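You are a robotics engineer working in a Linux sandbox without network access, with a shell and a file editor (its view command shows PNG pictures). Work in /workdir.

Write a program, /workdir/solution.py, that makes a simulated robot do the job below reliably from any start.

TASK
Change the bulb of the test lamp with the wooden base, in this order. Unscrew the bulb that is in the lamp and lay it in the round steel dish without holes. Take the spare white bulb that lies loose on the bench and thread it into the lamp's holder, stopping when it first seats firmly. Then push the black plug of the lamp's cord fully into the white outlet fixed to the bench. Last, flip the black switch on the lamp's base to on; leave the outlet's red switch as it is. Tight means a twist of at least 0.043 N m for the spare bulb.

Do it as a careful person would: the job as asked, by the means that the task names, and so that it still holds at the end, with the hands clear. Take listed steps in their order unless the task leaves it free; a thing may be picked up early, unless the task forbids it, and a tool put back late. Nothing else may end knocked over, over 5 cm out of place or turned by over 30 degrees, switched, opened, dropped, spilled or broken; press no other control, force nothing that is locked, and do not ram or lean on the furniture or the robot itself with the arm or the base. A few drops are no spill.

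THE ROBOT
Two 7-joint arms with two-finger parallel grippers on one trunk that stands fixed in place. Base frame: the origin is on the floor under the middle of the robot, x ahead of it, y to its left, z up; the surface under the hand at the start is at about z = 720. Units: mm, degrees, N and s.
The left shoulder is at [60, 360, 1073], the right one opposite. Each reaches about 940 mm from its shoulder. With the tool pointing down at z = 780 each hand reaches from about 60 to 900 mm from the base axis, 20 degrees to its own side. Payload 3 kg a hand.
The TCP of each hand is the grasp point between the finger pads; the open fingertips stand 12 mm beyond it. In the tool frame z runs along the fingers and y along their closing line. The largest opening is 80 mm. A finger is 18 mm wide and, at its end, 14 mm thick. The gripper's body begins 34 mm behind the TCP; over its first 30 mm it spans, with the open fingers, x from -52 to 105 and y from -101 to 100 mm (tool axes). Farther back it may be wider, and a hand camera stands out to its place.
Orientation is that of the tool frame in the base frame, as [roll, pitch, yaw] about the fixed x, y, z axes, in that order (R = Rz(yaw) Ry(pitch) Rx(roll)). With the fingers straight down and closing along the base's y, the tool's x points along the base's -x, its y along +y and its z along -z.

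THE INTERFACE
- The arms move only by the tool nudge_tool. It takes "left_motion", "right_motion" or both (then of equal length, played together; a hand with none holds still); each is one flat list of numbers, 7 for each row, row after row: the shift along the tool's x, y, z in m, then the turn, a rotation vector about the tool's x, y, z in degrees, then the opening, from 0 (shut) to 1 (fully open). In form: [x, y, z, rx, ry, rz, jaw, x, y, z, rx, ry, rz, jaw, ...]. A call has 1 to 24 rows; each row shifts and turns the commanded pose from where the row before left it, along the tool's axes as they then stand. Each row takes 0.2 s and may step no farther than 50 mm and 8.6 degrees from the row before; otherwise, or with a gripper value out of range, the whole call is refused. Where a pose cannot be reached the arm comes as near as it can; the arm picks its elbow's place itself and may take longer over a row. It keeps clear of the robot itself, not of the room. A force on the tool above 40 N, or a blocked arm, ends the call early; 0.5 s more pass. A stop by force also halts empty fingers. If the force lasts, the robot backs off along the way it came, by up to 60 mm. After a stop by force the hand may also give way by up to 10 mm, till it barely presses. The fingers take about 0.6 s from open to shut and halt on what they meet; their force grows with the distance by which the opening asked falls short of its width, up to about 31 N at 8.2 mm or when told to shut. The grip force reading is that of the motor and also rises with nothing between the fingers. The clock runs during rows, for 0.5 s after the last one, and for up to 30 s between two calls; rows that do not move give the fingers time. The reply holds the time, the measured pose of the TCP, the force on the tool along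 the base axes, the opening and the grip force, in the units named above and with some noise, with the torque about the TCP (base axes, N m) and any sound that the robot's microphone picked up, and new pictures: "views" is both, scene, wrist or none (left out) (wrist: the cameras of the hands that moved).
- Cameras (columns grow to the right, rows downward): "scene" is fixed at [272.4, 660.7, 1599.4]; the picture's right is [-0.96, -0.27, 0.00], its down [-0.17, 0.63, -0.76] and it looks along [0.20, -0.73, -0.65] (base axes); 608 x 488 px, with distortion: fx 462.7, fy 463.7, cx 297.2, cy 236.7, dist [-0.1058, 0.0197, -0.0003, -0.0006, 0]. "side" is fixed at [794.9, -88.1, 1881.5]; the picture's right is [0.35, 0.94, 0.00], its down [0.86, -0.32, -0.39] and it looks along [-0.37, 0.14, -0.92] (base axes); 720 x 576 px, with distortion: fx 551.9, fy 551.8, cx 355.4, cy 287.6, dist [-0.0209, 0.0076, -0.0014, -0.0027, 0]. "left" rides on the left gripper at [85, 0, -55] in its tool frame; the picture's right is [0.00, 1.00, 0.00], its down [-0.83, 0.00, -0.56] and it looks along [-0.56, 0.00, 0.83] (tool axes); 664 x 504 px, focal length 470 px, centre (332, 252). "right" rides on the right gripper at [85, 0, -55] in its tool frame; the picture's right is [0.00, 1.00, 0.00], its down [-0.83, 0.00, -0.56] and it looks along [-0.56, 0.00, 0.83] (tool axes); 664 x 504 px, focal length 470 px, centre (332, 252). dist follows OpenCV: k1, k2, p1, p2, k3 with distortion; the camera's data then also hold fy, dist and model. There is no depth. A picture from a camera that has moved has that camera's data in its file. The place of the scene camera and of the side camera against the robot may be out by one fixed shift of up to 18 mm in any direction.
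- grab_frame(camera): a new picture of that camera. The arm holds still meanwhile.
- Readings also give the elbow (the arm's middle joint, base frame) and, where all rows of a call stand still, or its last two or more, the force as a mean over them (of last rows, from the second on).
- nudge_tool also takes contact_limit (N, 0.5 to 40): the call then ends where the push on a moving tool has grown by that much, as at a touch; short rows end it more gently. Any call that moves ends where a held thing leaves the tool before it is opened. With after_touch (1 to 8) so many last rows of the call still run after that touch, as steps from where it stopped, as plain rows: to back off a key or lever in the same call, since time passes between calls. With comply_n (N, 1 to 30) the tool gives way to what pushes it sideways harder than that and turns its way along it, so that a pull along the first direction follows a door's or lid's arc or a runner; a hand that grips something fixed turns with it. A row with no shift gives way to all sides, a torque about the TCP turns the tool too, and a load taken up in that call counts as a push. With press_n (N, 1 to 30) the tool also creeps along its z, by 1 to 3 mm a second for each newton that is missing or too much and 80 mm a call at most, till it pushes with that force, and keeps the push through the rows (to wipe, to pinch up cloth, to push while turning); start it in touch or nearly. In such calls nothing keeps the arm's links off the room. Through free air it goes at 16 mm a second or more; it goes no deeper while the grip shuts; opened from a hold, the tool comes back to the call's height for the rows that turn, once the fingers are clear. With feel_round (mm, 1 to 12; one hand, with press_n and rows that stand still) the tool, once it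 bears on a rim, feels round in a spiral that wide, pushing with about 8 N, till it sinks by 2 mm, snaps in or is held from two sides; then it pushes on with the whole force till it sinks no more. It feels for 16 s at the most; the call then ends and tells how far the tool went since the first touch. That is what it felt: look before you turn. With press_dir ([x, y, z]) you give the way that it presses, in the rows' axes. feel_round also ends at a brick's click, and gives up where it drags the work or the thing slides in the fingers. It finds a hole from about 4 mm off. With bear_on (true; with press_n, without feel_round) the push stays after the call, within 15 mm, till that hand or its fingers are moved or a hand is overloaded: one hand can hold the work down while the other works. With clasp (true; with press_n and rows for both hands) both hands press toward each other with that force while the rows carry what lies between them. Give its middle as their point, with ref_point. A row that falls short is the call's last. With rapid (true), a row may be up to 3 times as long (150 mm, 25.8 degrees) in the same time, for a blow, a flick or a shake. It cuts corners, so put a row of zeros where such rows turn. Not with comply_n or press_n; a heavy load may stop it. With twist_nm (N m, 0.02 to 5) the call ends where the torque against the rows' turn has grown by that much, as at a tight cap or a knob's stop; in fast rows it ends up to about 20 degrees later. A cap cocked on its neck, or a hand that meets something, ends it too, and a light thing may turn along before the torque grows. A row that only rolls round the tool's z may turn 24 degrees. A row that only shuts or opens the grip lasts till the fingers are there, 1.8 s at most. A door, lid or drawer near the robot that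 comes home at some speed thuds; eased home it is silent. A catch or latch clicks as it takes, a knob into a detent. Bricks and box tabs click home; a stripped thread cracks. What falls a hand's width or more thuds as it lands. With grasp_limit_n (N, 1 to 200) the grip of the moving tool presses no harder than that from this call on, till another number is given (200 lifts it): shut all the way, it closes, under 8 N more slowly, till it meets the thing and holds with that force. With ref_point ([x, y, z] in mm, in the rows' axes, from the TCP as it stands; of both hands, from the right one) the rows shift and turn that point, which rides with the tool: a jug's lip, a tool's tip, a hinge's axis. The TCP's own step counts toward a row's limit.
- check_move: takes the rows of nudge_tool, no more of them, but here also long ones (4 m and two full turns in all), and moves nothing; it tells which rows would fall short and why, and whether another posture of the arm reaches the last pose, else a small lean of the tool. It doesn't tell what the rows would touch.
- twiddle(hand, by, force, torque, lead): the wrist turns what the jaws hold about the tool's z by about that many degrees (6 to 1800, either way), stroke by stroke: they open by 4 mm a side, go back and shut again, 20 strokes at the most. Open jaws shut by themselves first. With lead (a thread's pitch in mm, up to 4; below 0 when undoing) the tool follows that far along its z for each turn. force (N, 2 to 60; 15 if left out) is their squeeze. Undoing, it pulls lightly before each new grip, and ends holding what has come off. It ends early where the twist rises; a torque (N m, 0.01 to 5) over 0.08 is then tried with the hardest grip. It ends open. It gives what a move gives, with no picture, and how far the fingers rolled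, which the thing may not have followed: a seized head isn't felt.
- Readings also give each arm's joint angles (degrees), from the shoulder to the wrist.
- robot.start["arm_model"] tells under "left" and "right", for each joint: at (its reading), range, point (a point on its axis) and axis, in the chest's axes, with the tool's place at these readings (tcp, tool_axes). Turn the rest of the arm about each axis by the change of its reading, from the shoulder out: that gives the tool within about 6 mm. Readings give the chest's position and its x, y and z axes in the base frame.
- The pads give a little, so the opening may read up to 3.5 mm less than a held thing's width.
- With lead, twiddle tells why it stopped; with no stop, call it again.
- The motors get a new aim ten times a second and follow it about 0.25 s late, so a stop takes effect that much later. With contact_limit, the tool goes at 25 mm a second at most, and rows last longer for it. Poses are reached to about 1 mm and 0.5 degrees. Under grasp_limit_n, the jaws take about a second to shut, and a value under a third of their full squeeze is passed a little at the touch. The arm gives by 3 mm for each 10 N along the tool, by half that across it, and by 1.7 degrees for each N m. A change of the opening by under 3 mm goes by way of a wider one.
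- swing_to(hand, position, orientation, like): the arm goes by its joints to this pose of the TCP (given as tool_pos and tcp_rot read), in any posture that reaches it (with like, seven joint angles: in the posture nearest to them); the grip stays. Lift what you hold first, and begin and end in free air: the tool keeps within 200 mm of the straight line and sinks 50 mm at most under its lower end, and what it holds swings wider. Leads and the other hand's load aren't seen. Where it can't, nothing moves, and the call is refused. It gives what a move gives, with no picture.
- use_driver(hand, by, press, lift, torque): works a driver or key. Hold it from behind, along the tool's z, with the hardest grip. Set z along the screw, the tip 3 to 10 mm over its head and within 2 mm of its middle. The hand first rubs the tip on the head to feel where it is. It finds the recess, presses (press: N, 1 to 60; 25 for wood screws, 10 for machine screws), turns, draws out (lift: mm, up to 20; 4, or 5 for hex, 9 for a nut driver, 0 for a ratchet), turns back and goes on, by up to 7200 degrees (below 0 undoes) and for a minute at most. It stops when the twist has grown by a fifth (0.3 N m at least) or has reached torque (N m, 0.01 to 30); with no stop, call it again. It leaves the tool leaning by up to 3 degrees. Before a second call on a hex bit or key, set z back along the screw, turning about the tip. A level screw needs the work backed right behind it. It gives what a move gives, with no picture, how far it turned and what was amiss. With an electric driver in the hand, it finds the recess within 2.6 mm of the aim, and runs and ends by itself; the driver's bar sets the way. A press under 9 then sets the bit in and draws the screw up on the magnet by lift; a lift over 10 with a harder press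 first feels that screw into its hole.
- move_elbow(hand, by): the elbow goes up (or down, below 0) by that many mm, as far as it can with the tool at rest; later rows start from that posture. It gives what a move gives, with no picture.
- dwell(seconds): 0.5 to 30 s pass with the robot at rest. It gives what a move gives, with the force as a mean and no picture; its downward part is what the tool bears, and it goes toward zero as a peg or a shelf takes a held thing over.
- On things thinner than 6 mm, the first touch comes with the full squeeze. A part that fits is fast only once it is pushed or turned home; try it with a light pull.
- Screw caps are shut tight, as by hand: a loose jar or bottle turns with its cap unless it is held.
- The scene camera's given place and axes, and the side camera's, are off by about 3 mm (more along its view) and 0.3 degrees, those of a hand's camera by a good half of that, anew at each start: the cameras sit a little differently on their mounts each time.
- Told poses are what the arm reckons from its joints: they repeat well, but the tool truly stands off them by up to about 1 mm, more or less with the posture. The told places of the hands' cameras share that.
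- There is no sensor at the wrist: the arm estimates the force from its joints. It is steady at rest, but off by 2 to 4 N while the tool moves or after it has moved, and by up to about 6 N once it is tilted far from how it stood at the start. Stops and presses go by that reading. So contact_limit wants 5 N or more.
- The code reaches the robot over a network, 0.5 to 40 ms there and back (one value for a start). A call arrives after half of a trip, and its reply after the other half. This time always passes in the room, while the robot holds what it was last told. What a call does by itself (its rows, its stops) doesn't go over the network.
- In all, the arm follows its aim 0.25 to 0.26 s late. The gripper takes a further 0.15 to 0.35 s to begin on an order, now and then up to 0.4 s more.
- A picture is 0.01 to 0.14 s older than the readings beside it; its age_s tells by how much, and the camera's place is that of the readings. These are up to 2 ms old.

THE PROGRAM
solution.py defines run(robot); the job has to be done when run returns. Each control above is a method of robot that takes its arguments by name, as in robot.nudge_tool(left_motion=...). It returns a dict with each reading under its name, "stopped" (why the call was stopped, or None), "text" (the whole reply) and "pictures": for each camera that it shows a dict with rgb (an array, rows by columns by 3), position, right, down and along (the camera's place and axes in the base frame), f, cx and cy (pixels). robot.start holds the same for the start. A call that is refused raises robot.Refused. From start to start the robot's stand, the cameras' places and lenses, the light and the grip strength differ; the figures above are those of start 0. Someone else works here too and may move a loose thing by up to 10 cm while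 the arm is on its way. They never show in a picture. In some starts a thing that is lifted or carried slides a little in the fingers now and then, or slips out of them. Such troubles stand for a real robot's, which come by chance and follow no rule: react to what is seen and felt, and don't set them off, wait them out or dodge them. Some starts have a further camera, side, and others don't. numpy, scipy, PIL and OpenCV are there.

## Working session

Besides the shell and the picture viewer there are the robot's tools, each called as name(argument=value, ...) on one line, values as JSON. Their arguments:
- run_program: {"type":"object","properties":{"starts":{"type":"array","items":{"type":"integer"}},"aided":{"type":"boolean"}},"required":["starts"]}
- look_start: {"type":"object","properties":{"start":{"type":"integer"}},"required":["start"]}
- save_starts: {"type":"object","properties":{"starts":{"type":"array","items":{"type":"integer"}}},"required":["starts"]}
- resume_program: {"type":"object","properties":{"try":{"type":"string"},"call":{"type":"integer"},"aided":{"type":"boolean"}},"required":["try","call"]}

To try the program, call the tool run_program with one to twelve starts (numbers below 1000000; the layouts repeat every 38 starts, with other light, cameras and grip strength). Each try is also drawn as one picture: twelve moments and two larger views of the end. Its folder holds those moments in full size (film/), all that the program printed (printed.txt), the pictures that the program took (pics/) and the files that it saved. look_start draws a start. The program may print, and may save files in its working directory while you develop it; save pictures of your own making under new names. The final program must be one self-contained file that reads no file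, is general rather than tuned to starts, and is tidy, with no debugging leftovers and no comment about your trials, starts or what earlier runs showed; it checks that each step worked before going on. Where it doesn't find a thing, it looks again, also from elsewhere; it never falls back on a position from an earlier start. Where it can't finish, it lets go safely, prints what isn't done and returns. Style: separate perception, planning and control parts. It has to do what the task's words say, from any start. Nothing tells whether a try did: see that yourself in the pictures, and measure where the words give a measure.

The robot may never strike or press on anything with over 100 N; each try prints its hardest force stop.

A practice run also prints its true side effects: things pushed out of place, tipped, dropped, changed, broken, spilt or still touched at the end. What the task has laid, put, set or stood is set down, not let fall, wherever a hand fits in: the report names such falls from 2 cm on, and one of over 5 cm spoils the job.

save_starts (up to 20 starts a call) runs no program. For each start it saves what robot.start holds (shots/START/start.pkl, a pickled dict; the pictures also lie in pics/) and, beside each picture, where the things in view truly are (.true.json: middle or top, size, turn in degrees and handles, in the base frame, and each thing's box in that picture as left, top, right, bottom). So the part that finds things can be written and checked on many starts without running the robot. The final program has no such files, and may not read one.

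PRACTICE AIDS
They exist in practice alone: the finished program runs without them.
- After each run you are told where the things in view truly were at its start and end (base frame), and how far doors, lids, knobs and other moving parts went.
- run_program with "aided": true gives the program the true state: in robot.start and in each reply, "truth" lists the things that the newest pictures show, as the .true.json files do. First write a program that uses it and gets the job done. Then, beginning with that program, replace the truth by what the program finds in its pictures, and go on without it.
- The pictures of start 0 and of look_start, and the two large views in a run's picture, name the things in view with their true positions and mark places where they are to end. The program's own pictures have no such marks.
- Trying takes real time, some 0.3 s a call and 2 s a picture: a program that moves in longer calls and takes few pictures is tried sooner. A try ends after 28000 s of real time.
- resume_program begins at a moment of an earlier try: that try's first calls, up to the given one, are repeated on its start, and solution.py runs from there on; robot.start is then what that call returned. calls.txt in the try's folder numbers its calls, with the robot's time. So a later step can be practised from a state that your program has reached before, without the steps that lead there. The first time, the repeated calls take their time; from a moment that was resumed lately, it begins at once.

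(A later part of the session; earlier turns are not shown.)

```bash
cd /workdir/dev; ls; wc -l p*.py; cat build.sh; cat p6_job.py
```

```text
build.sh
c_bulb.py
c_dish.py
c_lamp.py
c_plug.py
dl.py
ed.py
lib0.py
mont.py
ortho.py
p0_head.py
p1_shapes.py
p2_core.py
p3_find.py
p4_plan.py
p5_control.py
p6_job.py
relang.py
rough.py
show.py
t_bih.py
t_col.py
t_find.py
t_hb.py
t_hp.py
t_mount.py
t_mount2.py
t_mount3.py
t_pl.py
t_rel.py
t_v.py
wrap.py
x_chk.py
x_dropplug.py
   90 p0_head.py
  123 p1_shapes.py
  129 p2_core.py
  207 p3_find.py
  130 p4_plan.py
  108 p5_control.py
  527 p6_job.py
 1314 total
#!/bin/bash
# build.sh final | dev [extra files]
cd /workdir/dev
cat p0_head.py p1_shapes.py p2_core.py p3_find.py p4_plan.py p5_control.py p6_job.py > ../solution.py
if [ "$1" = dev ]; then shift; cat wrap.py "$@" >> ../solution.py; fi
cd .. && python3 -c "import solution" && wc -l solution.py; rm -rf __pycache__
# ----------------------------------------------------------------------------------------------------------------------
# The job
# ----------------------------------------------------------------------------------------------------------------------

GLOBE_WIDTHS, PLUG_WIDTHS, PLUG_OR_CORD_WIDTHS = (53, 62), (23, 31), (2, 40)
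PLUG_OPENING = 45.0
TURNING_GRIP, CARRYING_GRIP, FULL_GRIP = 18, 25, 200
DAMPING = 0.7  # the share of a small error that one correction takes out, as the arm overshoots
ATTEMPTS = 8


@dataclass
class Load:
    """What the hand carries: its shape, its pose in the tool's frame, and how it rested on a level surface."""
    parts: list
    grip: Pose
    rest: Pose


class Job:
    def __init__(self, robot):
        self.arm, self.idle_arm = Arm(robot, "right"), Arm(robot, "left")
        self.eye = Eye(robot, self.arm)
        self.things = {}
        self.bare = np.empty((0, 3))
        self.load = None
        self.holder_is_empty = False
        self.plug_lies_badly = False
        self.plug_may_be_in = False

    # Getting about and finding things

    def relief(self, margin, but=()):
        return Relief([thing for name, thing in self.things.items() if name not in but], margin)

    def carried(self, tool):
        return solids(self.load.parts, tool @ self.load.grip) if self.load else []

    def travel(self, goal):
        points = np.vstack([hand_points(self.arm.gap), *self.carried(Pose())])
        self.arm.move(*self.relief(12).route(self.arm.pose, goal, points))

    def rise_to(self, goal):
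        self.arm.move(self.arm.pose.at_height(max(self.arm.pose.p[2], READY.p[2])), goal)

    def pick(self, options, gap=Arm.FULL_GAP, but=()):
        """The first of these tool poses that keeps clear of the things and can be reached."""
        relief, points = self.relief(4, but), hand_points(gap)
        for pose in options:
            if relief.is_clear([pose], points) and self.arm.reaches([pose]):
                return pose
        raise Trouble("the hand cannot get to where it is needed")

    def view_of(self, thing, distance=230):
        return self.pick(viewpoints(thing.pose.p, distance, self.eye.mount))

    def bare_spots_near(self, place):
        return sorted(self.bare, key=lambda spot: flat_distance(spot, place))

    def look_round(self, wanted):
        """Look over the bench from one place after another till the wanted thing is seen, noting the others too."""
        for overlook in OVERLOOKS:
            self.rise_to(overlook)
            view = self.eye.look()
            if self.load is None:
                self.bare = bare_spots(view)
            for name in dict.fromkeys(["lamp", "outlet", "dish", "plug", wanted]):
                thing = recognise(view, name, self.things, self.carried(view.tool))
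                if thing and (name not in self.things or flat_distance(thing.pose.p, self.things[name].pose.p) > 8):
                    self.things[name] = thing
            if wanted in self.things:
                return self.things[wanted]
        raise Trouble(f"the {wanted} is nowhere to be seen")

    def home_in(self, name, station):
        """Go to the pose that station gives for the thing and look, until the thing is where it was expected."""
        for _ in range(4):
            expected = self.things.get(name) or self.look_round(name)
            self.travel(station(expected))
            view = self.eye.look()
            in_front = self.carried(view.tool)
            if name == "lamp" and not self.holder_is_empty:
                in_front += solids(BULB, expected.pose.raised(SEATED_HEIGHT))
            del self.things[name]
            seen = follow(view, expected, in_front) or recognise(view, name, self.things, in_front, expected)
            if seen:
                self.things[name] = seen
                if seen.kind is expected.kind and flat_distance(seen.pose.p, expected.pose.p) < 8:
                    return seen, view
        raise Trouble(f"the {name} does not stay where it was seen")

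    def take(self, name, parts, force, width):
        self.arm.close(force, width)
        thing = self.things.pop(name)
        self.load = Load(parts, self.arm.pose.inverse() @ thing.pose, Pose(thing.kind.rest.p, thing.pose.R))

    def set_down(self, goal):
        """Lower the load till it rests, which it should do at the goal, and let go of it."""
        self.arm.move(goal.raised(22), step=12)
        if not self.arm.lean(goal.raised(-10), 5):
            raise Trouble("nothing took the load's weight")
        self.release()

    def release(self):
        self.load = None
        self.arm.open(self.arm.gap + 14)
        self.arm.move(backed_off(self.arm.pose, 50), step=12)
        self.arm.open()

    def let_go(self):
        """Put down what the hand carries, open it and take it up."""
        if self.load and self.arm.holds:
            self.arm.move(self.arm.pose.raised(30), step=10)
            resting = self.load.rest @ self.load.grip.inverse()
            goal = self.pick(map(resting.shifted, self.bare_spots_near(self.arm.pose.p)), self.arm.gap + 14)
            self.travel(goal.raised(60))
            self.set_down(goal)
        elif self.arm.pose.p[2] < BENCH_Z + 160:
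            self.release()
        self.load = None
        self.arm.open()
        self.rise_to(READY)

    # The lamp

    @staticmethod
    def over_lamp(lamp, yaw=45.0):
        return hand(lamp.pose.p, yaw).at_height(BENCH_Z + 175)

    def watch_lamp(self, view, bulb=None, turned=0.0):
        pose = follow_lamp(view, self.things["lamp"].pose, bulb, turned)
        if pose is None:
            raise Trouble("the lamp is not where it was")
        self.things["lamp"] = Thing(LAMP_KIND, pose)
        return pose

    def check_holder(self, name):
        """Look whether the holder has a bulb in it, and if so note it under that name."""
        lamp, view = self.home_in("lamp", self.over_lamp)
        bulb = bulb_in_holder(view, lamp.pose)
        self.holder_is_empty = bulb is None
        if bulb:
            self.things[name] = Thing(STANDING_BULB, bulb)

    def grip_in_holder(self, name, yaw):
        """Grip the bulb in the holder from above. Returns how many degrees of thread it is from its seat."""
        lamp = self.things["lamp"].pose
        grip = hand(lamp.p, yaw).at_height(self.things[name].pose.p[2] + 1)
        if self.arm.pose.p[2] > grip.p[2] + 20:
            self.arm.move(grip.at_height(self.arm.pose.p[2]))
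            self.arm.ease_to(grip)
        else:
            self.arm.roll([wrist_yaw(self.arm.pose) - yaw], 22)
        for _ in range(4):
            view = self.eye.look()
            lamp = self.watch_lamp(view)
            bulb = bulb_in_holder(view, lamp)
            if bulb is None:
                raise Trouble("the bulb is not in the holder")
            error = np.r_[lamp.p[:2], bulb.p[2] + 1] - view.tool.p
            if np.hypot(*error[:2]) < 0.7 and abs(error[2]) < 1.5 and view.tool.tilt > 179.6:
                break
            self.arm.move(hand(view.tool.p + DAMPING * error, yaw))
        self.things[name] = Thing(STANDING_BULB, bulb)
        self.arm.close(TURNING_GRIP, GLOBE_WIDTHS)
        return (bulb.p[2] - lamp.p[2] - SEATED_HEIGHT) / THREAD_PITCH * 360

    def survey(self):
        self.idle_arm.move(OUT_OF_THE_WAY)
        for name in ("spare bulb", "lamp", "outlet", "dish", "plug"):
            if name not in self.things:
                self.look_round(name)
        sightings = [self.home_in("lamp", lambda lamp: self.over_lamp(lamp, yaw)) for yaw in (135, 50, -35)]
        views = [view for _, view in sightings]
        if not self.eye.calibrate(views, [self.watch_lamp(view).p for view in views]):
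            raise Trouble("the views of the lamp do not agree")

    # The old bulb

    def unscrew(self):
        thread = (LOOSE_HEIGHT - SEATED_HEIGHT) / THREAD_PITCH * 360
        to_go = max(thread - self.grip_in_holder("old bulb", STROKE_YAWS[0]), 0) + 120
        while True:
            stroke = min(to_go, STROKE_YAWS[1] - STROKE_YAWS[0])
            before = self.watch_lamp(self.eye.look(), turned=15)
            self.arm.roll([-15], 6, press_n=8)
            if abs(wrap(self.watch_lamp(self.eye.look(), turned=15).heading - before.heading)) > 10:
                self.arm.roll([15], 6)
                raise Trouble("the lamp turns along with the bulb")
            self.arm.roll([15 - stroke], 14, press_n=4)
            self.arm.open()
            to_go -= stroke
            if to_go < 40:
                return
            self.grip_in_holder("old bulb", STROKE_YAWS[0])

    def lift_out_of_holder(self):
        self.arm.roll([wrist_yaw(self.arm.pose)], 22)
        lamp = self.watch_lamp(self.eye.look(), turned=15)
        bulb = Pose(lamp.p).raised(LOOSE_HEIGHT)
        self.things["old bulb"] = Thing(STANDING_BULB, bulb)
        self.arm.move(self.pick(slanted_bulb_grips(bulb), but=["old bulb"]))
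        self.take("old bulb", BULB, TURNING_GRIP, GLOBE_WIDTHS)
        start = self.arm.pose
        self.arm.move(start.raised(7), step=3)
        seen = follow_lamp(self.eye.look(), lamp, bulb.raised(7))
        if seen is None or seen.p[2] - lamp.p[2] > 3:
            self.arm.lean(start, 5)
            self.release()
            raise Trouble("the bulb still hangs in its thread")
        self.arm.move(start.raised(40), step=10)
        self.holder_is_empty = True

    def pick_up_slanted(self, name):
        bulb, _ = self.home_in(name, lambda bulb: backed_off(self.pick(slanted_bulb_grips(bulb.pose), but=[name]), 70))
        grip = self.pick(slanted_bulb_grips(bulb.pose), but=[name])
        self.arm.move(backed_off(grip, 50))
        self.arm.ease_to(grip)
        self.take(name, BULB, CARRYING_GRIP, GLOBE_WIDTHS)
        self.arm.move(grip.raised(15), step=8)

    def old_bulb_is_in_dish(self):
        dish, view = self.home_in("dish", lambda dish: self.view_of(dish, 280))
        bulb = bulb_in_dish(view, dish.pose)
        if bulb:
            self.things["old bulb"] = bulb
        return bulb is not None

    def remove_old_bulb(self):
        self.check_holder("old bulb")
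        if not self.holder_is_empty:
            self.unscrew()
            self.lift_out_of_holder()
        elif self.old_bulb_is_in_dish():
            return
        else:
            self.pick_up_slanted("old bulb")

        def laid(dish):
            floor = dish.pose.at_height(BENCH_Z + DISH_FLOOR).p
            return self.pick(bulb_set_downs(self.load.grip, floor, LYING_TILT - 4), but=["dish"])

        dish, _ = self.home_in("dish", lambda dish: laid(dish).raised(70))
        self.set_down(laid(dish))
        if not self.old_bulb_is_in_dish():
            raise Trouble("the old bulb is not in the dish")

    # The spare bulb

    def stand_spare_up(self):
        self.pick_up_slanted("spare bulb")
        goal = self.pick(pose for spot in self.bare_spots_near(self.arm.pose.p)
                         for pose in bulb_set_downs(self.load.grip, spot, 0))
        self.travel(goal.raised(30))
        self.set_down(goal)

    def pick_up_spare(self):
        def grip_on(bulb):
            return self.pick((hand(bulb.pose.p + UP, yaw) for yaw in (45, 0, 90, 135)), but=["spare bulb"])

        def station(bulb):
            return grip_on(bulb).raised(70) if bulb.kind is STANDING_BULB else self.view_of(bulb)

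        bulb, _ = self.home_in("spare bulb", station)
        if bulb.kind is LYING_BULB:
            self.stand_spare_up()
            bulb, _ = self.home_in("spare bulb", station)
        if bulb.kind is LYING_BULB:
            raise Trouble("the spare bulb did not stay upright")
        grip = grip_on(bulb)
        self.arm.move(grip.raised(45))
        self.arm.ease_to(grip)
        self.take("spare bulb", BULB, CARRYING_GRIP, GLOBE_WIDTHS)
        self.arm.move(grip.raised(15), step=8)
        self.watch_bulb(self.eye.look())

    def watch_bulb(self, view):
        bulb = held_bulb(view, self.load.grip)
        if bulb is None:
            raise Trouble("the bulb does not sit in the fingers as it should")
        self.load.grip = view.tool.inverse() @ bulb
        return bulb

    def line_up_with_holder(self, aside):
        """Bring the bulb upright over the holder's mouth. Returns the tool pose at which its foot is at the rim."""
        for height in (12, 5, 3, 3, 3, 3):
            view = self.eye.look()
            bulb = self.watch_bulb(view)
            foot = bulb(BULB_FOOT)
            error = self.watch_lamp(view, bulb)((*aside, HOLDER_RIM)) - foot
            if np.hypot(*error[:2]) < 0.5 and error[2] > -6:
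                break
            righting = turn_between(bulb.R[:, 2], UP) if bulb.tilt > 0.7 else np.eye(3)
            shift = error * (DAMPING, DAMPING, 1) + height * UP
            self.arm.move(Pose(foot + shift, righting) @ Pose(-foot) @ view.tool, step=5)
        return self.arm.pose.at_height(view.tool.p[2] + error[2])

    def put_into_holder(self):
        def station(lamp):
            bulb = self.over_lamp(lamp) @ self.load.grip
            R = turn_between(bulb.R[:, 2], UP) @ self.over_lamp(lamp).R
            return Pose(lamp.pose((0, 0, HOLDER_RIM + 30)) - R @ self.load.grip(BULB_FOOT), R)

        self.home_in("lamp", station)
        self.holder_is_empty = False
        for aside in ((0, 0), (0, 0), (0.7, 0), (-0.7, 0), (0, 0.7), (0, -0.7)):
            on_rim = self.line_up_with_holder(aside)
            self.arm.touch(on_rim.raised(-6), 5)
            if self.arm.pose.p[2] > on_rim.p[2] - 3:
                self.arm.roll([-40, 60, -20], 8, press_n=3)
            if self.arm.pose.p[2] < on_rim.p[2] - 3:
                self.arm.lean(self.arm.pose.at_height(on_rim.p[2] - 18), 5)
                view = self.eye.look()
                bulb = self.watch_bulb(view)
                if bulb.p[2] - self.watch_lamp(view, bulb).p[2] < LOOSE_HEIGHT + 3:
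                    self.things["spare bulb"], self.load = Thing(STANDING_BULB, bulb), None
                    self.arm.open()
                    return
            self.arm.move(on_rim.raised(8), step=4)
        raise Trouble("the bulb does not go into the holder")

    def lamp_follows(self, angle, **options):
        """Turn the bulb in by that angle, and tell whether it took the lamp along."""
        before = self.things["lamp"].pose
        self.arm.roll([angle], 10, THREAD_PITCH, **options)
        return wrap(before.heading - self.watch_lamp(self.eye.look(), turned=-angle).heading) > 2.5

    def screw_in(self):
        """Turn the bulb till it is seated.

        The wrist cannot feel so small a twist. But the lamp stands loose, and the twist that makes it turn on the
        bench under a light push is somewhat more than the one asked for: the bulb is tight once the lamp follows.
        """
        for _ in range(6):
            to_go = self.grip_in_holder("spare bulb", STROKE_YAWS[1] - 20)
            self.arm.move(self.arm.pose.raised(-1))
            self.watch_lamp(self.eye.look(), turned=-15)
            while wrist_yaw(self.arm.pose) > STROKE_YAWS[0]:
                angle = 24 if to_go > 100 else 8
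                to_go -= angle
                if self.lamp_follows(angle) and self.lamp_follows(5, press_n=4):
                    self.release()
                    return
            self.arm.open()
        raise Trouble("the bulb turns without seating")

    def fit_spare_bulb(self):
        if not self.holder_is_empty:
            self.check_holder("spare bulb")
        if self.holder_is_empty:
            self.pick_up_spare()
            self.put_into_holder()
        self.screw_in()
        self.check_holder("spare bulb")
        if self.holder_is_empty or self.things["spare bulb"].pose.p[2] > self.things["lamp"].pose.p[2] + SEATED_HEIGHT + 1.5:
            raise Trouble("the spare bulb is not down on its seat")

    # The plug

    def grasp_plug(self, grip, widths, slack):
        self.arm.open(PLUG_OPENING)
        self.arm.move(grip.raised(22 + slack), step=15)
        self.arm.ease_to(grip, slack)
        self.take("plug", PLUG_KIND.parts, FULL_GRIP, widths)
        self.arm.move(grip.raised(47 + slack), step=12)

    def room_for_plug(self, plug, grip):
        """A lie for the plug, before the lamp and the outlet, that suits the slanted grip; and this grip's pose there."""
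        relief, points = self.relief(8, ["plug"]), hand_points(PLUG_OPENING)
        middle = (self.things["lamp"].pose((-200, 0, 0)) + self.things["outlet"].pose((-130, -40, 0))) / 2
        for spot in self.bare_spots_near(middle)[:40]:
            for change in (0, 30, -30, 60, -60):
                laid = Pose(spot, turn("z", plug.heading + change)) @ PLUG_KIND.rest
                poses = [(laid @ plug.inverse() @ grip).at_height(BENCH_Z + PLUG_GRIP_HEIGHT), plug_grip(laid)]
                if relief.is_clear(poses, points) and self.arm.reaches(poses):
                    return laid, poses[0]
        raise Trouble("there is no room to lay the plug")

    def shift_plug(self):
        plug, _ = self.home_in("plug", self.view_of)
        grip = self.pick(steep_plug_grips(plug.pose), PLUG_OPENING, ["plug"])
        laid, goal = self.room_for_plug(plug.pose, grip)
        self.travel(grip.raised(60))
        self.grasp_plug(grip, PLUG_OR_CORD_WIDTHS, slack=16)
        self.travel(goal.raised(60))
        self.set_down(goal)
        self.things["plug"] = Thing(PLUG_KIND, laid)

    def pick_up_plug(self):
        """Take the plug with the slanted grip. If that failed last time, lay it elsewhere first."""
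        def grip_on(plug):
            return self.pick([plug_grip(plug.pose)], PLUG_OPENING, ["plug"])

        if self.plug_lies_badly:
            self.shift_plug()
        self.plug_lies_badly = True
        self.home_in("plug", self.view_of)
        plug, _ = self.home_in("plug", lambda plug: grip_on(plug).raised(70))
        self.grasp_plug(grip_on(plug), PLUG_WIDTHS, slack=3)
        self.plug_lies_badly = False

    def watch_plug(self, view):
        plug = held_plug(view, self.load.grip)
        if plug is None:
            raise Trouble("the plug does not sit in the fingers as it should")
        self.load.grip = view.tool.inverse() @ plug
        return plug

    def watch_outlet(self, view, plug):
        outlet = follow(view, self.things["outlet"], solids(PLUG_KIND.parts, plug))
        if outlet is None:
            raise Trouble("the outlet cannot be made out")
        self.things["outlet"] = outlet
        return outlet

    def plug_home(self, outlet):
        """The tool pose at which the plug in the fingers is fully in the outlet."""
        options = [plugged_in(outlet.pose, facing) @ self.load.grip.inverse() for facing in (0, 180)]
        return self.pick(options, self.arm.gap, ["outlet"])

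    def line_up_with_outlet(self, aside):
        """Bring the pins just over the outlet's holes. Returns the tool pose at which the plug is fully in."""
        self.travel(self.plug_home(self.things["outlet"]).raised(55))
        view = self.eye.look()
        outlet = self.watch_outlet(view, view.tool @ self.load.grip)
        for height in (12, 5, 3, 3, 3, 3):
            pins = self.watch_plug(view)(PIN_TIPS)
            error = outlet.pose((*aside, OUTLET_FACE)) - pins
            if np.hypot(*error[:2]) < 0.4 and error[2] > -6:
                break
            righting = self.plug_home(outlet).R @ view.tool.R.T if height > 3 else np.eye(3)
            shift = error * (DAMPING, DAMPING, 1) + height * UP
            self.arm.move(Pose(pins + shift, righting) @ Pose(-pins) @ view.tool, step=8)
            view = self.eye.look()
        return view.tool.raised(outlet.pose.p[2] + OUTLET_FACE - view.tool(self.load.grip.p)[2])

    def enter_outlet(self):
        for aside in ((0, 0), (0, 0), (1.2, 0), (-1.2, 0), (2.4, 0), (-2.4, 0), (0, 1.2), (0, -1.2)):
            home = self.line_up_with_outlet(aside)
            self.plug_may_be_in = True
            self.arm.lean(home.raised(8), 10)
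            if self.arm.pose.p[2] < home.p[2] + PIN_TIPS[0] - 4:
                self.arm.touch(self.arm.pose.at_height(home.p[2]), 12)
                return
            self.arm.move(self.arm.pose.raised(15), step=5)
        raise Trouble("the pins do not go into the outlet")

    def regrip_plug(self, gap):
        lying = PLUG_KIND.rest.raised(BENCH_Z)
        grip = plugged_in(self.things["outlet"].pose, 0).raised(gap + 2) @ lying.inverse() @ plug_grip(lying, 45)
        self.arm.open(PLUG_OPENING)
        self.arm.move(backed_off(grip, 45), step=12)
        self.arm.ease_to(grip)
        self.arm.close(FULL_GRIP, PLUG_WIDTHS)

    def measure_plug_gap(self):
        outlet = self.things["outlet"].pose
        self.travel(hand(outlet((-35, 0, 105)), outlet.heading, -35))
        view = self.eye.look()
        return plug_gap(view, self.watch_outlet(view, plugged_in(outlet, 0)).pose)

    def plug_in(self):
        gap = self.measure_plug_gap() if self.plug_may_be_in else None
        if gap is None:
            self.pick_up_plug()
            self.enter_outlet()
        else:
            self.regrip_plug(gap)
        self.arm.press_down(28)
        self.release()
        gap = self.measure_plug_gap()
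        if gap is None or gap > 1.0:
            raise Trouble("the plug is not fully in")
        self.things["plug"] = Thing(PLUG_KIND, plugged_in(self.things["outlet"].pose, 0))

    # The switch

    def switch_on(self):
        def press_on(lamp):
            return self.pick(switch_presses(lamp.pose), but=["lamp", "spare bulb"])

        def before(lamp, distance, height):
            return press_on(lamp).shifted(lamp.pose.R @ (-distance, 0, height))

        lamp, view = self.home_in("lamp", lambda lamp: before(lamp, 50, 50))
        if not is_lit(view, lamp.pose):
            self.arm.move(before(lamp, 15, 15), step=12)
            self.arm.ease_to(before(lamp, 0, 6))
            self.arm.touch(before(lamp, 0, -8), 9)
            self.arm.move(before(lamp, 10, 15), before(lamp, 50, 50), step=10)
            if not is_lit(self.eye.look(), lamp.pose):
                raise Trouble("the lamp does not light")
        self.arm.move(self.arm.pose.shifted((-40, 0, 150)))


def carry_out(job, step):
    """Try a step till it works, letting go after each failure. Returns None, or what went wrong last."""
    problem = None
    for _ in range(ATTEMPTS):
        try:
            step()
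            return None
        except (Trouble, job.arm.robot.Refused) as trouble:
            problem = trouble
            print(f"Setback: {trouble}.")
        try:
            job.let_go()
        except (Trouble, job.arm.robot.Refused) as trouble:
            print(f"Setback while letting go: {trouble}.")
    return problem


def run(robot):
    job = Job(robot)
    steps = [
        ("finding the things", job.survey),
        ("laying the old bulb in the dish", job.remove_old_bulb),
        ("threading the spare bulb in", job.fit_spare_bulb),
        ("plugging the lamp in", job.plug_in),
        ("switching the lamp on", job.switch_on),
    ]
    for i, (_, step) in enumerate(steps):
        problem = carry_out(job, step)
        if problem:
            print(f"Stopped, as {problem}. Not done: {', '.join(name for name, _ in steps[i:])}.")
            return
    print("Done: the old bulb lies in the dish, and the lamp is lit.")
```

```bash
cd /workdir/dev; cat p0_head.py p4_plan.py p5_control.py
```

```text
"""Change the test lamp's bulb, plug the lamp in and switch it on.

The right hand does the work and looks with its own camera. The file has five parts: geometry, the shapes of the
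things, perception (finding those shapes in pictures), planning (poses that keep clear and can be reached), control
(moving the arm), and last the job that ties them together. Units are mm, degrees and N.
"""
from dataclasses import dataclass

import cv2
import numpy as np
from scipy.spatial.transform import Rotation

BENCH_Z = 720.0


# ----------------------------------------------------------------------------------------------------------------------
# Geometry
# ----------------------------------------------------------------------------------------------------------------------

UP = np.array([0.0, 0.0, 1.0])


def turn(axis, degrees):
    return Rotation.from_euler(axis, degrees, degrees=True).as_matrix()


def turn_between(a, b):
    """The smallest rotation that takes the direction a to the direction b."""
    return Rotation.align_vectors([b], [a])[0].as_matrix()


def wrap(degrees):
    return (degrees + 180.0) % 360.0 - 180.0


def flat_distance(a, b):
    return float(np.hypot(a[0] - b[0], a[1] - b[1]))


class Pose:
    """A frame, given by its origin p and its axes (the columns of R)."""

    def __init__(self, p=(0, 0, 0), R=None):
        self.p = np.array(p, float)
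        self.R = np.eye(3) if R is None else np.array(R, float)

    def __matmul__(self, other):
        return Pose(self.p + self.R @ other.p, self.R @ other.R)

    def __call__(self, points):
        return np.asarray(points, float) @ self.R.T + self.p

    def inverse(self):
        return Pose(-self.R.T @ self.p, self.R.T)

    def shifted(self, shift):
        return Pose(self.p + shift, self.R)

    def raised(self, height):
        return self.shifted(height * UP)

    def at_height(self, z):
        return self.raised(z - self.p[2])

    @property
    def heading(self):
        return float(np.degrees(np.arctan2(self.R[1, 0], self.R[0, 0])))

    @property
    def tilt(self):
        return float(np.degrees(np.arccos(np.clip(self.R[2, 2], -1, 1))))


def lathe(profile, centre=(0, 0), sides=48):
    """Vertices of a solid of revolution about z, from (radius, z) pairs."""
    angles = np.linspace(0, 2 * np.pi, sides, endpoint=False)
    return np.array([(centre[0] + r * np.cos(a), centre[1] + r * np.sin(a), z) for r, z in profile for a in angles])


def grid(xs, ys, zs):
    return np.array([(x, y, z) for x in xs for y in ys for z in zs], float)


def rounded_box(xs, ys, zs, radius):
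    """Vertices of a box between the given limits, with its edges rounded."""
    corners = grid(*[(low + radius, high - radius) for low, high in (xs, ys, zs)])
    ball = lathe([(radius * np.cos(a), radius * np.sin(a)) for a in np.linspace(-np.pi / 2, np.pi / 2, 7)], sides=12)
    return (corners[:, None] + ball).reshape(-1, 3)


# ----------------------------------------------------------------------------------------------------------------------
# Planning
# ----------------------------------------------------------------------------------------------------------------------

def hand(place, yaw=0.0, pitch=0.0):
    """A tool pose. At yaw 0 the camera is on the robot's side; a pitch above 0 lifts the camera's side."""
    return Pose(place, turn("z", yaw) @ turn("y", 180 + pitch))


def wrist_yaw(pose):
    """The yaw of a tool pose, within the one full turn that the wrist has."""
    return (pose.heading + 180 + 110) % 360 - 110


def waypoints(start, goal, step, angle):
    """Poses along the straight way to the goal, turning the way round that the wrist allows."""
    yaws = wrist_yaw(start), wrist_yaw(goal)
    leaning = turn("z", -yaws[0]) @ start.R
    lean = Rotation.from_matrix(leaning.T @ turn("z", -yaws[1]) @ goal.R).as_rotvec()
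    swing = np.hypot(yaws[1] - yaws[0], np.degrees(np.linalg.norm(lean)))
    count = int(max(np.linalg.norm(goal.p - start.p) / step, swing / angle)) + 1
    return [Pose(start.p + (goal.p - start.p) * t,
                 turn("z", np.interp(t, (0, 1), yaws)) @ leaning @ Rotation.from_rotvec(lean * t).as_matrix())
            for t in np.linspace(0, 1, count + 1)[1:]]


OUT_OF_THE_WAY = hand((380, 420, 1300))
READY = hand((480, -150, BENCH_Z + 220))
OVERLOOKS = [hand((x, y, BENCH_Z + z), 0, pitch) for x, y, z, pitch in (
    (510, -100, 510, 30), (480, 70, 420, 20), (540, -320, 500, 20), (640, -100, 450, 10), (420, -200, 330, 30),
    (420, 50, 330, 30), (620, 50, 300, 15), (620, -250, 300, 15))]
STROKE_YAWS = (-35.0, 175.0)
PLUG_GRIP_HEIGHT = 16.5
HAND_BODY = np.vstack([
    grid((-22, 0, 22), np.linspace(-100, 100, 21), [-36]),
    grid((-32, 32), np.linspace(-102, 102, 21), (-60, -80, -100)),
    grid((-52, -40), (-15, 0, 15), (-44, -62, -80)),
    *[grid([x], (-15, 0, 15), [z]) for x, z in ((45, -63), (62, -63), (78, -63), (100, -47), (113, -63), (90, -80))],
    lathe([(48, z) for z in range(-110, -230, -20)], sides=20),
])


def hand_points(gap):
    """Points on the outside of the hand, in the tool's frame. The very fingertips may come close to things."""
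    across = gap / 2 + np.array([0, 7, 14])
    return np.vstack([HAND_BODY, grid((-9, 0, 9), np.r_[across, -across], (7, -4, -14, -24))])


class Relief:
    """A height map of things on the bench, grown by a margin."""
    CELL, CORNER, SIZE = 2.0, np.array([0.0, -800.0]), (800, 600)

    def __init__(self, things, margin):
        self.heights = np.full(self.SIZE, BENCH_Z, np.float32)
        pieces = [piece for thing in things for piece in solids(thing.kind.parts, thing.pose)]
        for piece in sorted(pieces, key=lambda piece: piece[:, 2].max()):
            footprint, top = cv2.convexHull(self._cells(piece)), float(piece[:, 2].max() + margin)
            cv2.fillConvexPoly(self.heights, footprint, top)
            cv2.polylines(self.heights, [footprint], True, top, int(2 * margin / self.CELL) + 1)

    def _cells(self, points):
        return np.rint((points[:, :2] - self.CORNER) / self.CELL).astype(np.int32)

    def is_clear(self, poses, points):
        places = np.vstack([pose(points) for pose in poses])
        cols, rows = np.clip(self._cells(places), 0, np.array(self.SIZE[::-1]) - 1).T
        return bool(np.all(places[:, 2] > self.heights[rows, cols]))

    def route(self, start, goal, points):
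        """The corners of a way to the goal: straight if that is clear, else up, across and down."""
        if self.is_clear(waypoints(start, goal, 10, 5), points):
            return [goal]
        z = max(start.p[2], goal.p[2])
        while not self.is_clear(waypoints(start.at_height(z), goal.at_height(z), 10, 5), points):
            z += 10
        return [start.at_height(z), goal.at_height(z), goal]


def backed_off(pose, distance):
    return pose @ Pose((0, 0, -distance))


def viewpoints(target, distance, mount):
    """Tool poses from which the camera has the target in the middle of its picture."""
    for pitch in (25, 10, 0, -15):
        R = hand(target, 0, pitch).R
        yield Pose(target - R @ mount((0, 0, distance)), R)


def slanted_bulb_grips(bulb):
    """Grips on the globe at a slant to the bulb's axis, from which it can be both stood and laid."""
    if bulb.tilt < 45:
        angles = [(yaw, pitch) for pitch in (-45, 45) for yaw in (0, 30, -30, 60, -60, 90)]
    else:
        angles = [(bulb.heading + yaw, pitch) for yaw, pitch in ((0, 30), (180, -25), (0, 15), (180, -15), (0, 45))]
    return [backed_off(hand(bulb.p, yaw, pitch), 3) for yaw, pitch in angles]


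def bulb_set_downs(grip, place, tilt):
    """Tool poses that put a bulb, held at a slant, over a place on a level surface with its axis at that tilt."""
    upright_pitch = np.degrees(np.arctan2(grip.R[0, 2], -grip.R[2, 2]))
    side = -np.sign(upright_pitch)
    height = max(-BULB_FOOT[2] * np.cos(np.radians(tilt)), LYING_BULB.rest.p[2])
    for yaw in (0, 30, -30, 60, 90, 120, 150, 180):
        globe = place + turn("z", yaw) @ (side * 18 * np.sin(np.radians(tilt)), 0, height)
        R = hand(globe, yaw, upright_pitch + side * tilt).R
        yield Pose(globe - R @ grip.p, R)


def plug_grip(plug, pitch=45.0, yaw=180.0, along=-16.5):
    """A grip across the straight sides of a lying plug; by default the fingers slant towards the pins."""
    level = plug.p[2] - PLUG_KIND.rest.p[2]
    z = (level if level > BENCH_Z + 5 else BENCH_Z) + PLUG_GRIP_HEIGHT
    return hand(plug((along, 0, 0)), plug.heading + yaw, pitch).at_height(z)


def steep_plug_grips(plug):
    """Grips on a plug, or on the root of its cord, where it leans on something or lies close to it."""
    return [plug_grip(plug.raised(-deeper), pitch, yaw + skew, along)
            for along, skew in ((-14, 0), (-7, 0), (-30, 0), (-14, 20), (-14, -20), (-30, 30), (-30, -30), (-50, 0))
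            for pitch in (0, 15, -15, 30, -30) for yaw in (180, 0) for deeper in (12, 0)]


def switch_presses(lamp):
    """Tool poses that put one open fingertip on the raised end of the lamp's rocker."""
    for side, skew in ((1, 0), (-1, 0), (1, 20), (-1, -20)):
        R = hand(lamp.p, lamp.heading + skew, -40).R
        yield Pose(lamp((-37, 0, 38)) - R @ (9, side * 47, 12), R)


# ----------------------------------------------------------------------------------------------------------------------
# Control
# ----------------------------------------------------------------------------------------------------------------------

class Trouble(Exception):
    """A step did not work."""


class Arm:
    FULL_GAP = 80.0
    STILL = np.zeros(6)

    def __init__(self, robot, side):
        self.robot, self.side, self.reading = robot, side, robot.start
        self.opening = 1.0
        self.held_width = None

    @property
    def pose(self):
        return Pose(self.reading[self.side + "_tool_pos"], turn("xyz", self.reading[self.side + "_tcp_rot"]))

    @property
    def gap(self):
        return self.reading[self.side + "_finger_gap"]

    @property
    def holds(self):
        return self.held_width is not None and self.gap > 0.6 * self.held_width

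    def _rows(self, goals, step, angle):
        poses = [self.pose]
        for goal in goals:
            poses += waypoints(poses[-1], goal, step, angle)
        steps = [a.inverse() @ b for a, b in zip(poses, poses[1:])]
        return [np.r_[s.p / 1000, Rotation.from_matrix(s.R).as_rotvec(degrees=True)] for s in steps]

    def _motion(self, rows):
        return {self.side + "_motion": [float(value) for row in rows for value in (*row, self.opening)]}

    def _play(self, rows, **options):
        """Run the rows, and tell whether all of them ran."""
        for first in range(0, len(rows), 24):
            self.reading = self.robot.nudge_tool(**self._motion(rows[first:first + 24]), **options)
            if self.held_width is not None and not self.holds:
                raise Trouble("what the hand held has slipped out")
            if self.reading["stopped"]:
                return False
        return True

    def reaches(self, goals):
        reply = self.robot.check_move(**self._motion(self._rows(goals, 400, 60)))
        return "fall short" not in reply["text"]

    def move(self, *goals, step=35):
        if not self._play(self._rows(goals, step, 7.5)):
            self.wait()
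            raise Trouble("the arm was stopped on its way")

    def wait(self):
        self._play([self.STILL] * 3)

    def touch(self, goal, force):
        """Move gently towards the goal, and tell whether the force stopped it."""
        return not self._play(self._rows([goal], 2, 4), contact_limit=force)

    def lean(self, goal, force):
        """Like touch, but a stop counts only once it has come twice at the same place."""
        last = None
        while self.touch(goal, force):
            if last is not None and np.linalg.norm(goal.p - last) - np.linalg.norm(goal.p - self.pose.p) < 1.0:
                return True
            last = self.pose.p
        return False

    def ease_to(self, goal, slack=3):
        if self.lean(goal, 8) and np.linalg.norm(goal.p - self.pose.p) > slack:
            raise Trouble("something is in the hand's way")

    def roll(self, angles, rate, feed=0.0, **options):
        """Turn about the tool's z by each angle in turn, advancing by feed for each full turn."""
        rows = []
        for angle in angles:
            count = int(abs(angle) / rate) + 1
            rows += [np.array([0, 0, feed * angle / 360 / 1000, 0, 0, angle]) / count] * count
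        settle = [self.STILL] * 3 if "press_n" in options else []
        if not self._play(settle + rows, **options):
            raise Trouble("the hand was stopped while turning")

    def press_down(self, force):
        self._play([self.STILL] * 10, press_n=force, press_dir=[float(v) for v in -self.pose.R[2]])

    def close(self, force, widths):
        """Shut the fingers on a thing whose width lies between the two given."""
        self.opening = 0.0
        self._play([self.STILL], grasp_limit_n=force)
        if self.gap > widths[1]:
            self.wait()
        if not widths[0] < self.gap < widths[1]:
            raise Trouble(f"the grip went amiss, with the fingers {self.gap:.0f} mm apart")
        self.held_width = self.gap

    def open(self, gap=FULL_GAP):
        self.opening, self.held_width = min(gap / self.FULL_GAP, 1.0), None
        for _ in range(3):
            if abs(self.gap - self.opening * self.FULL_GAP) > 2:
                self._play([self.STILL])
```

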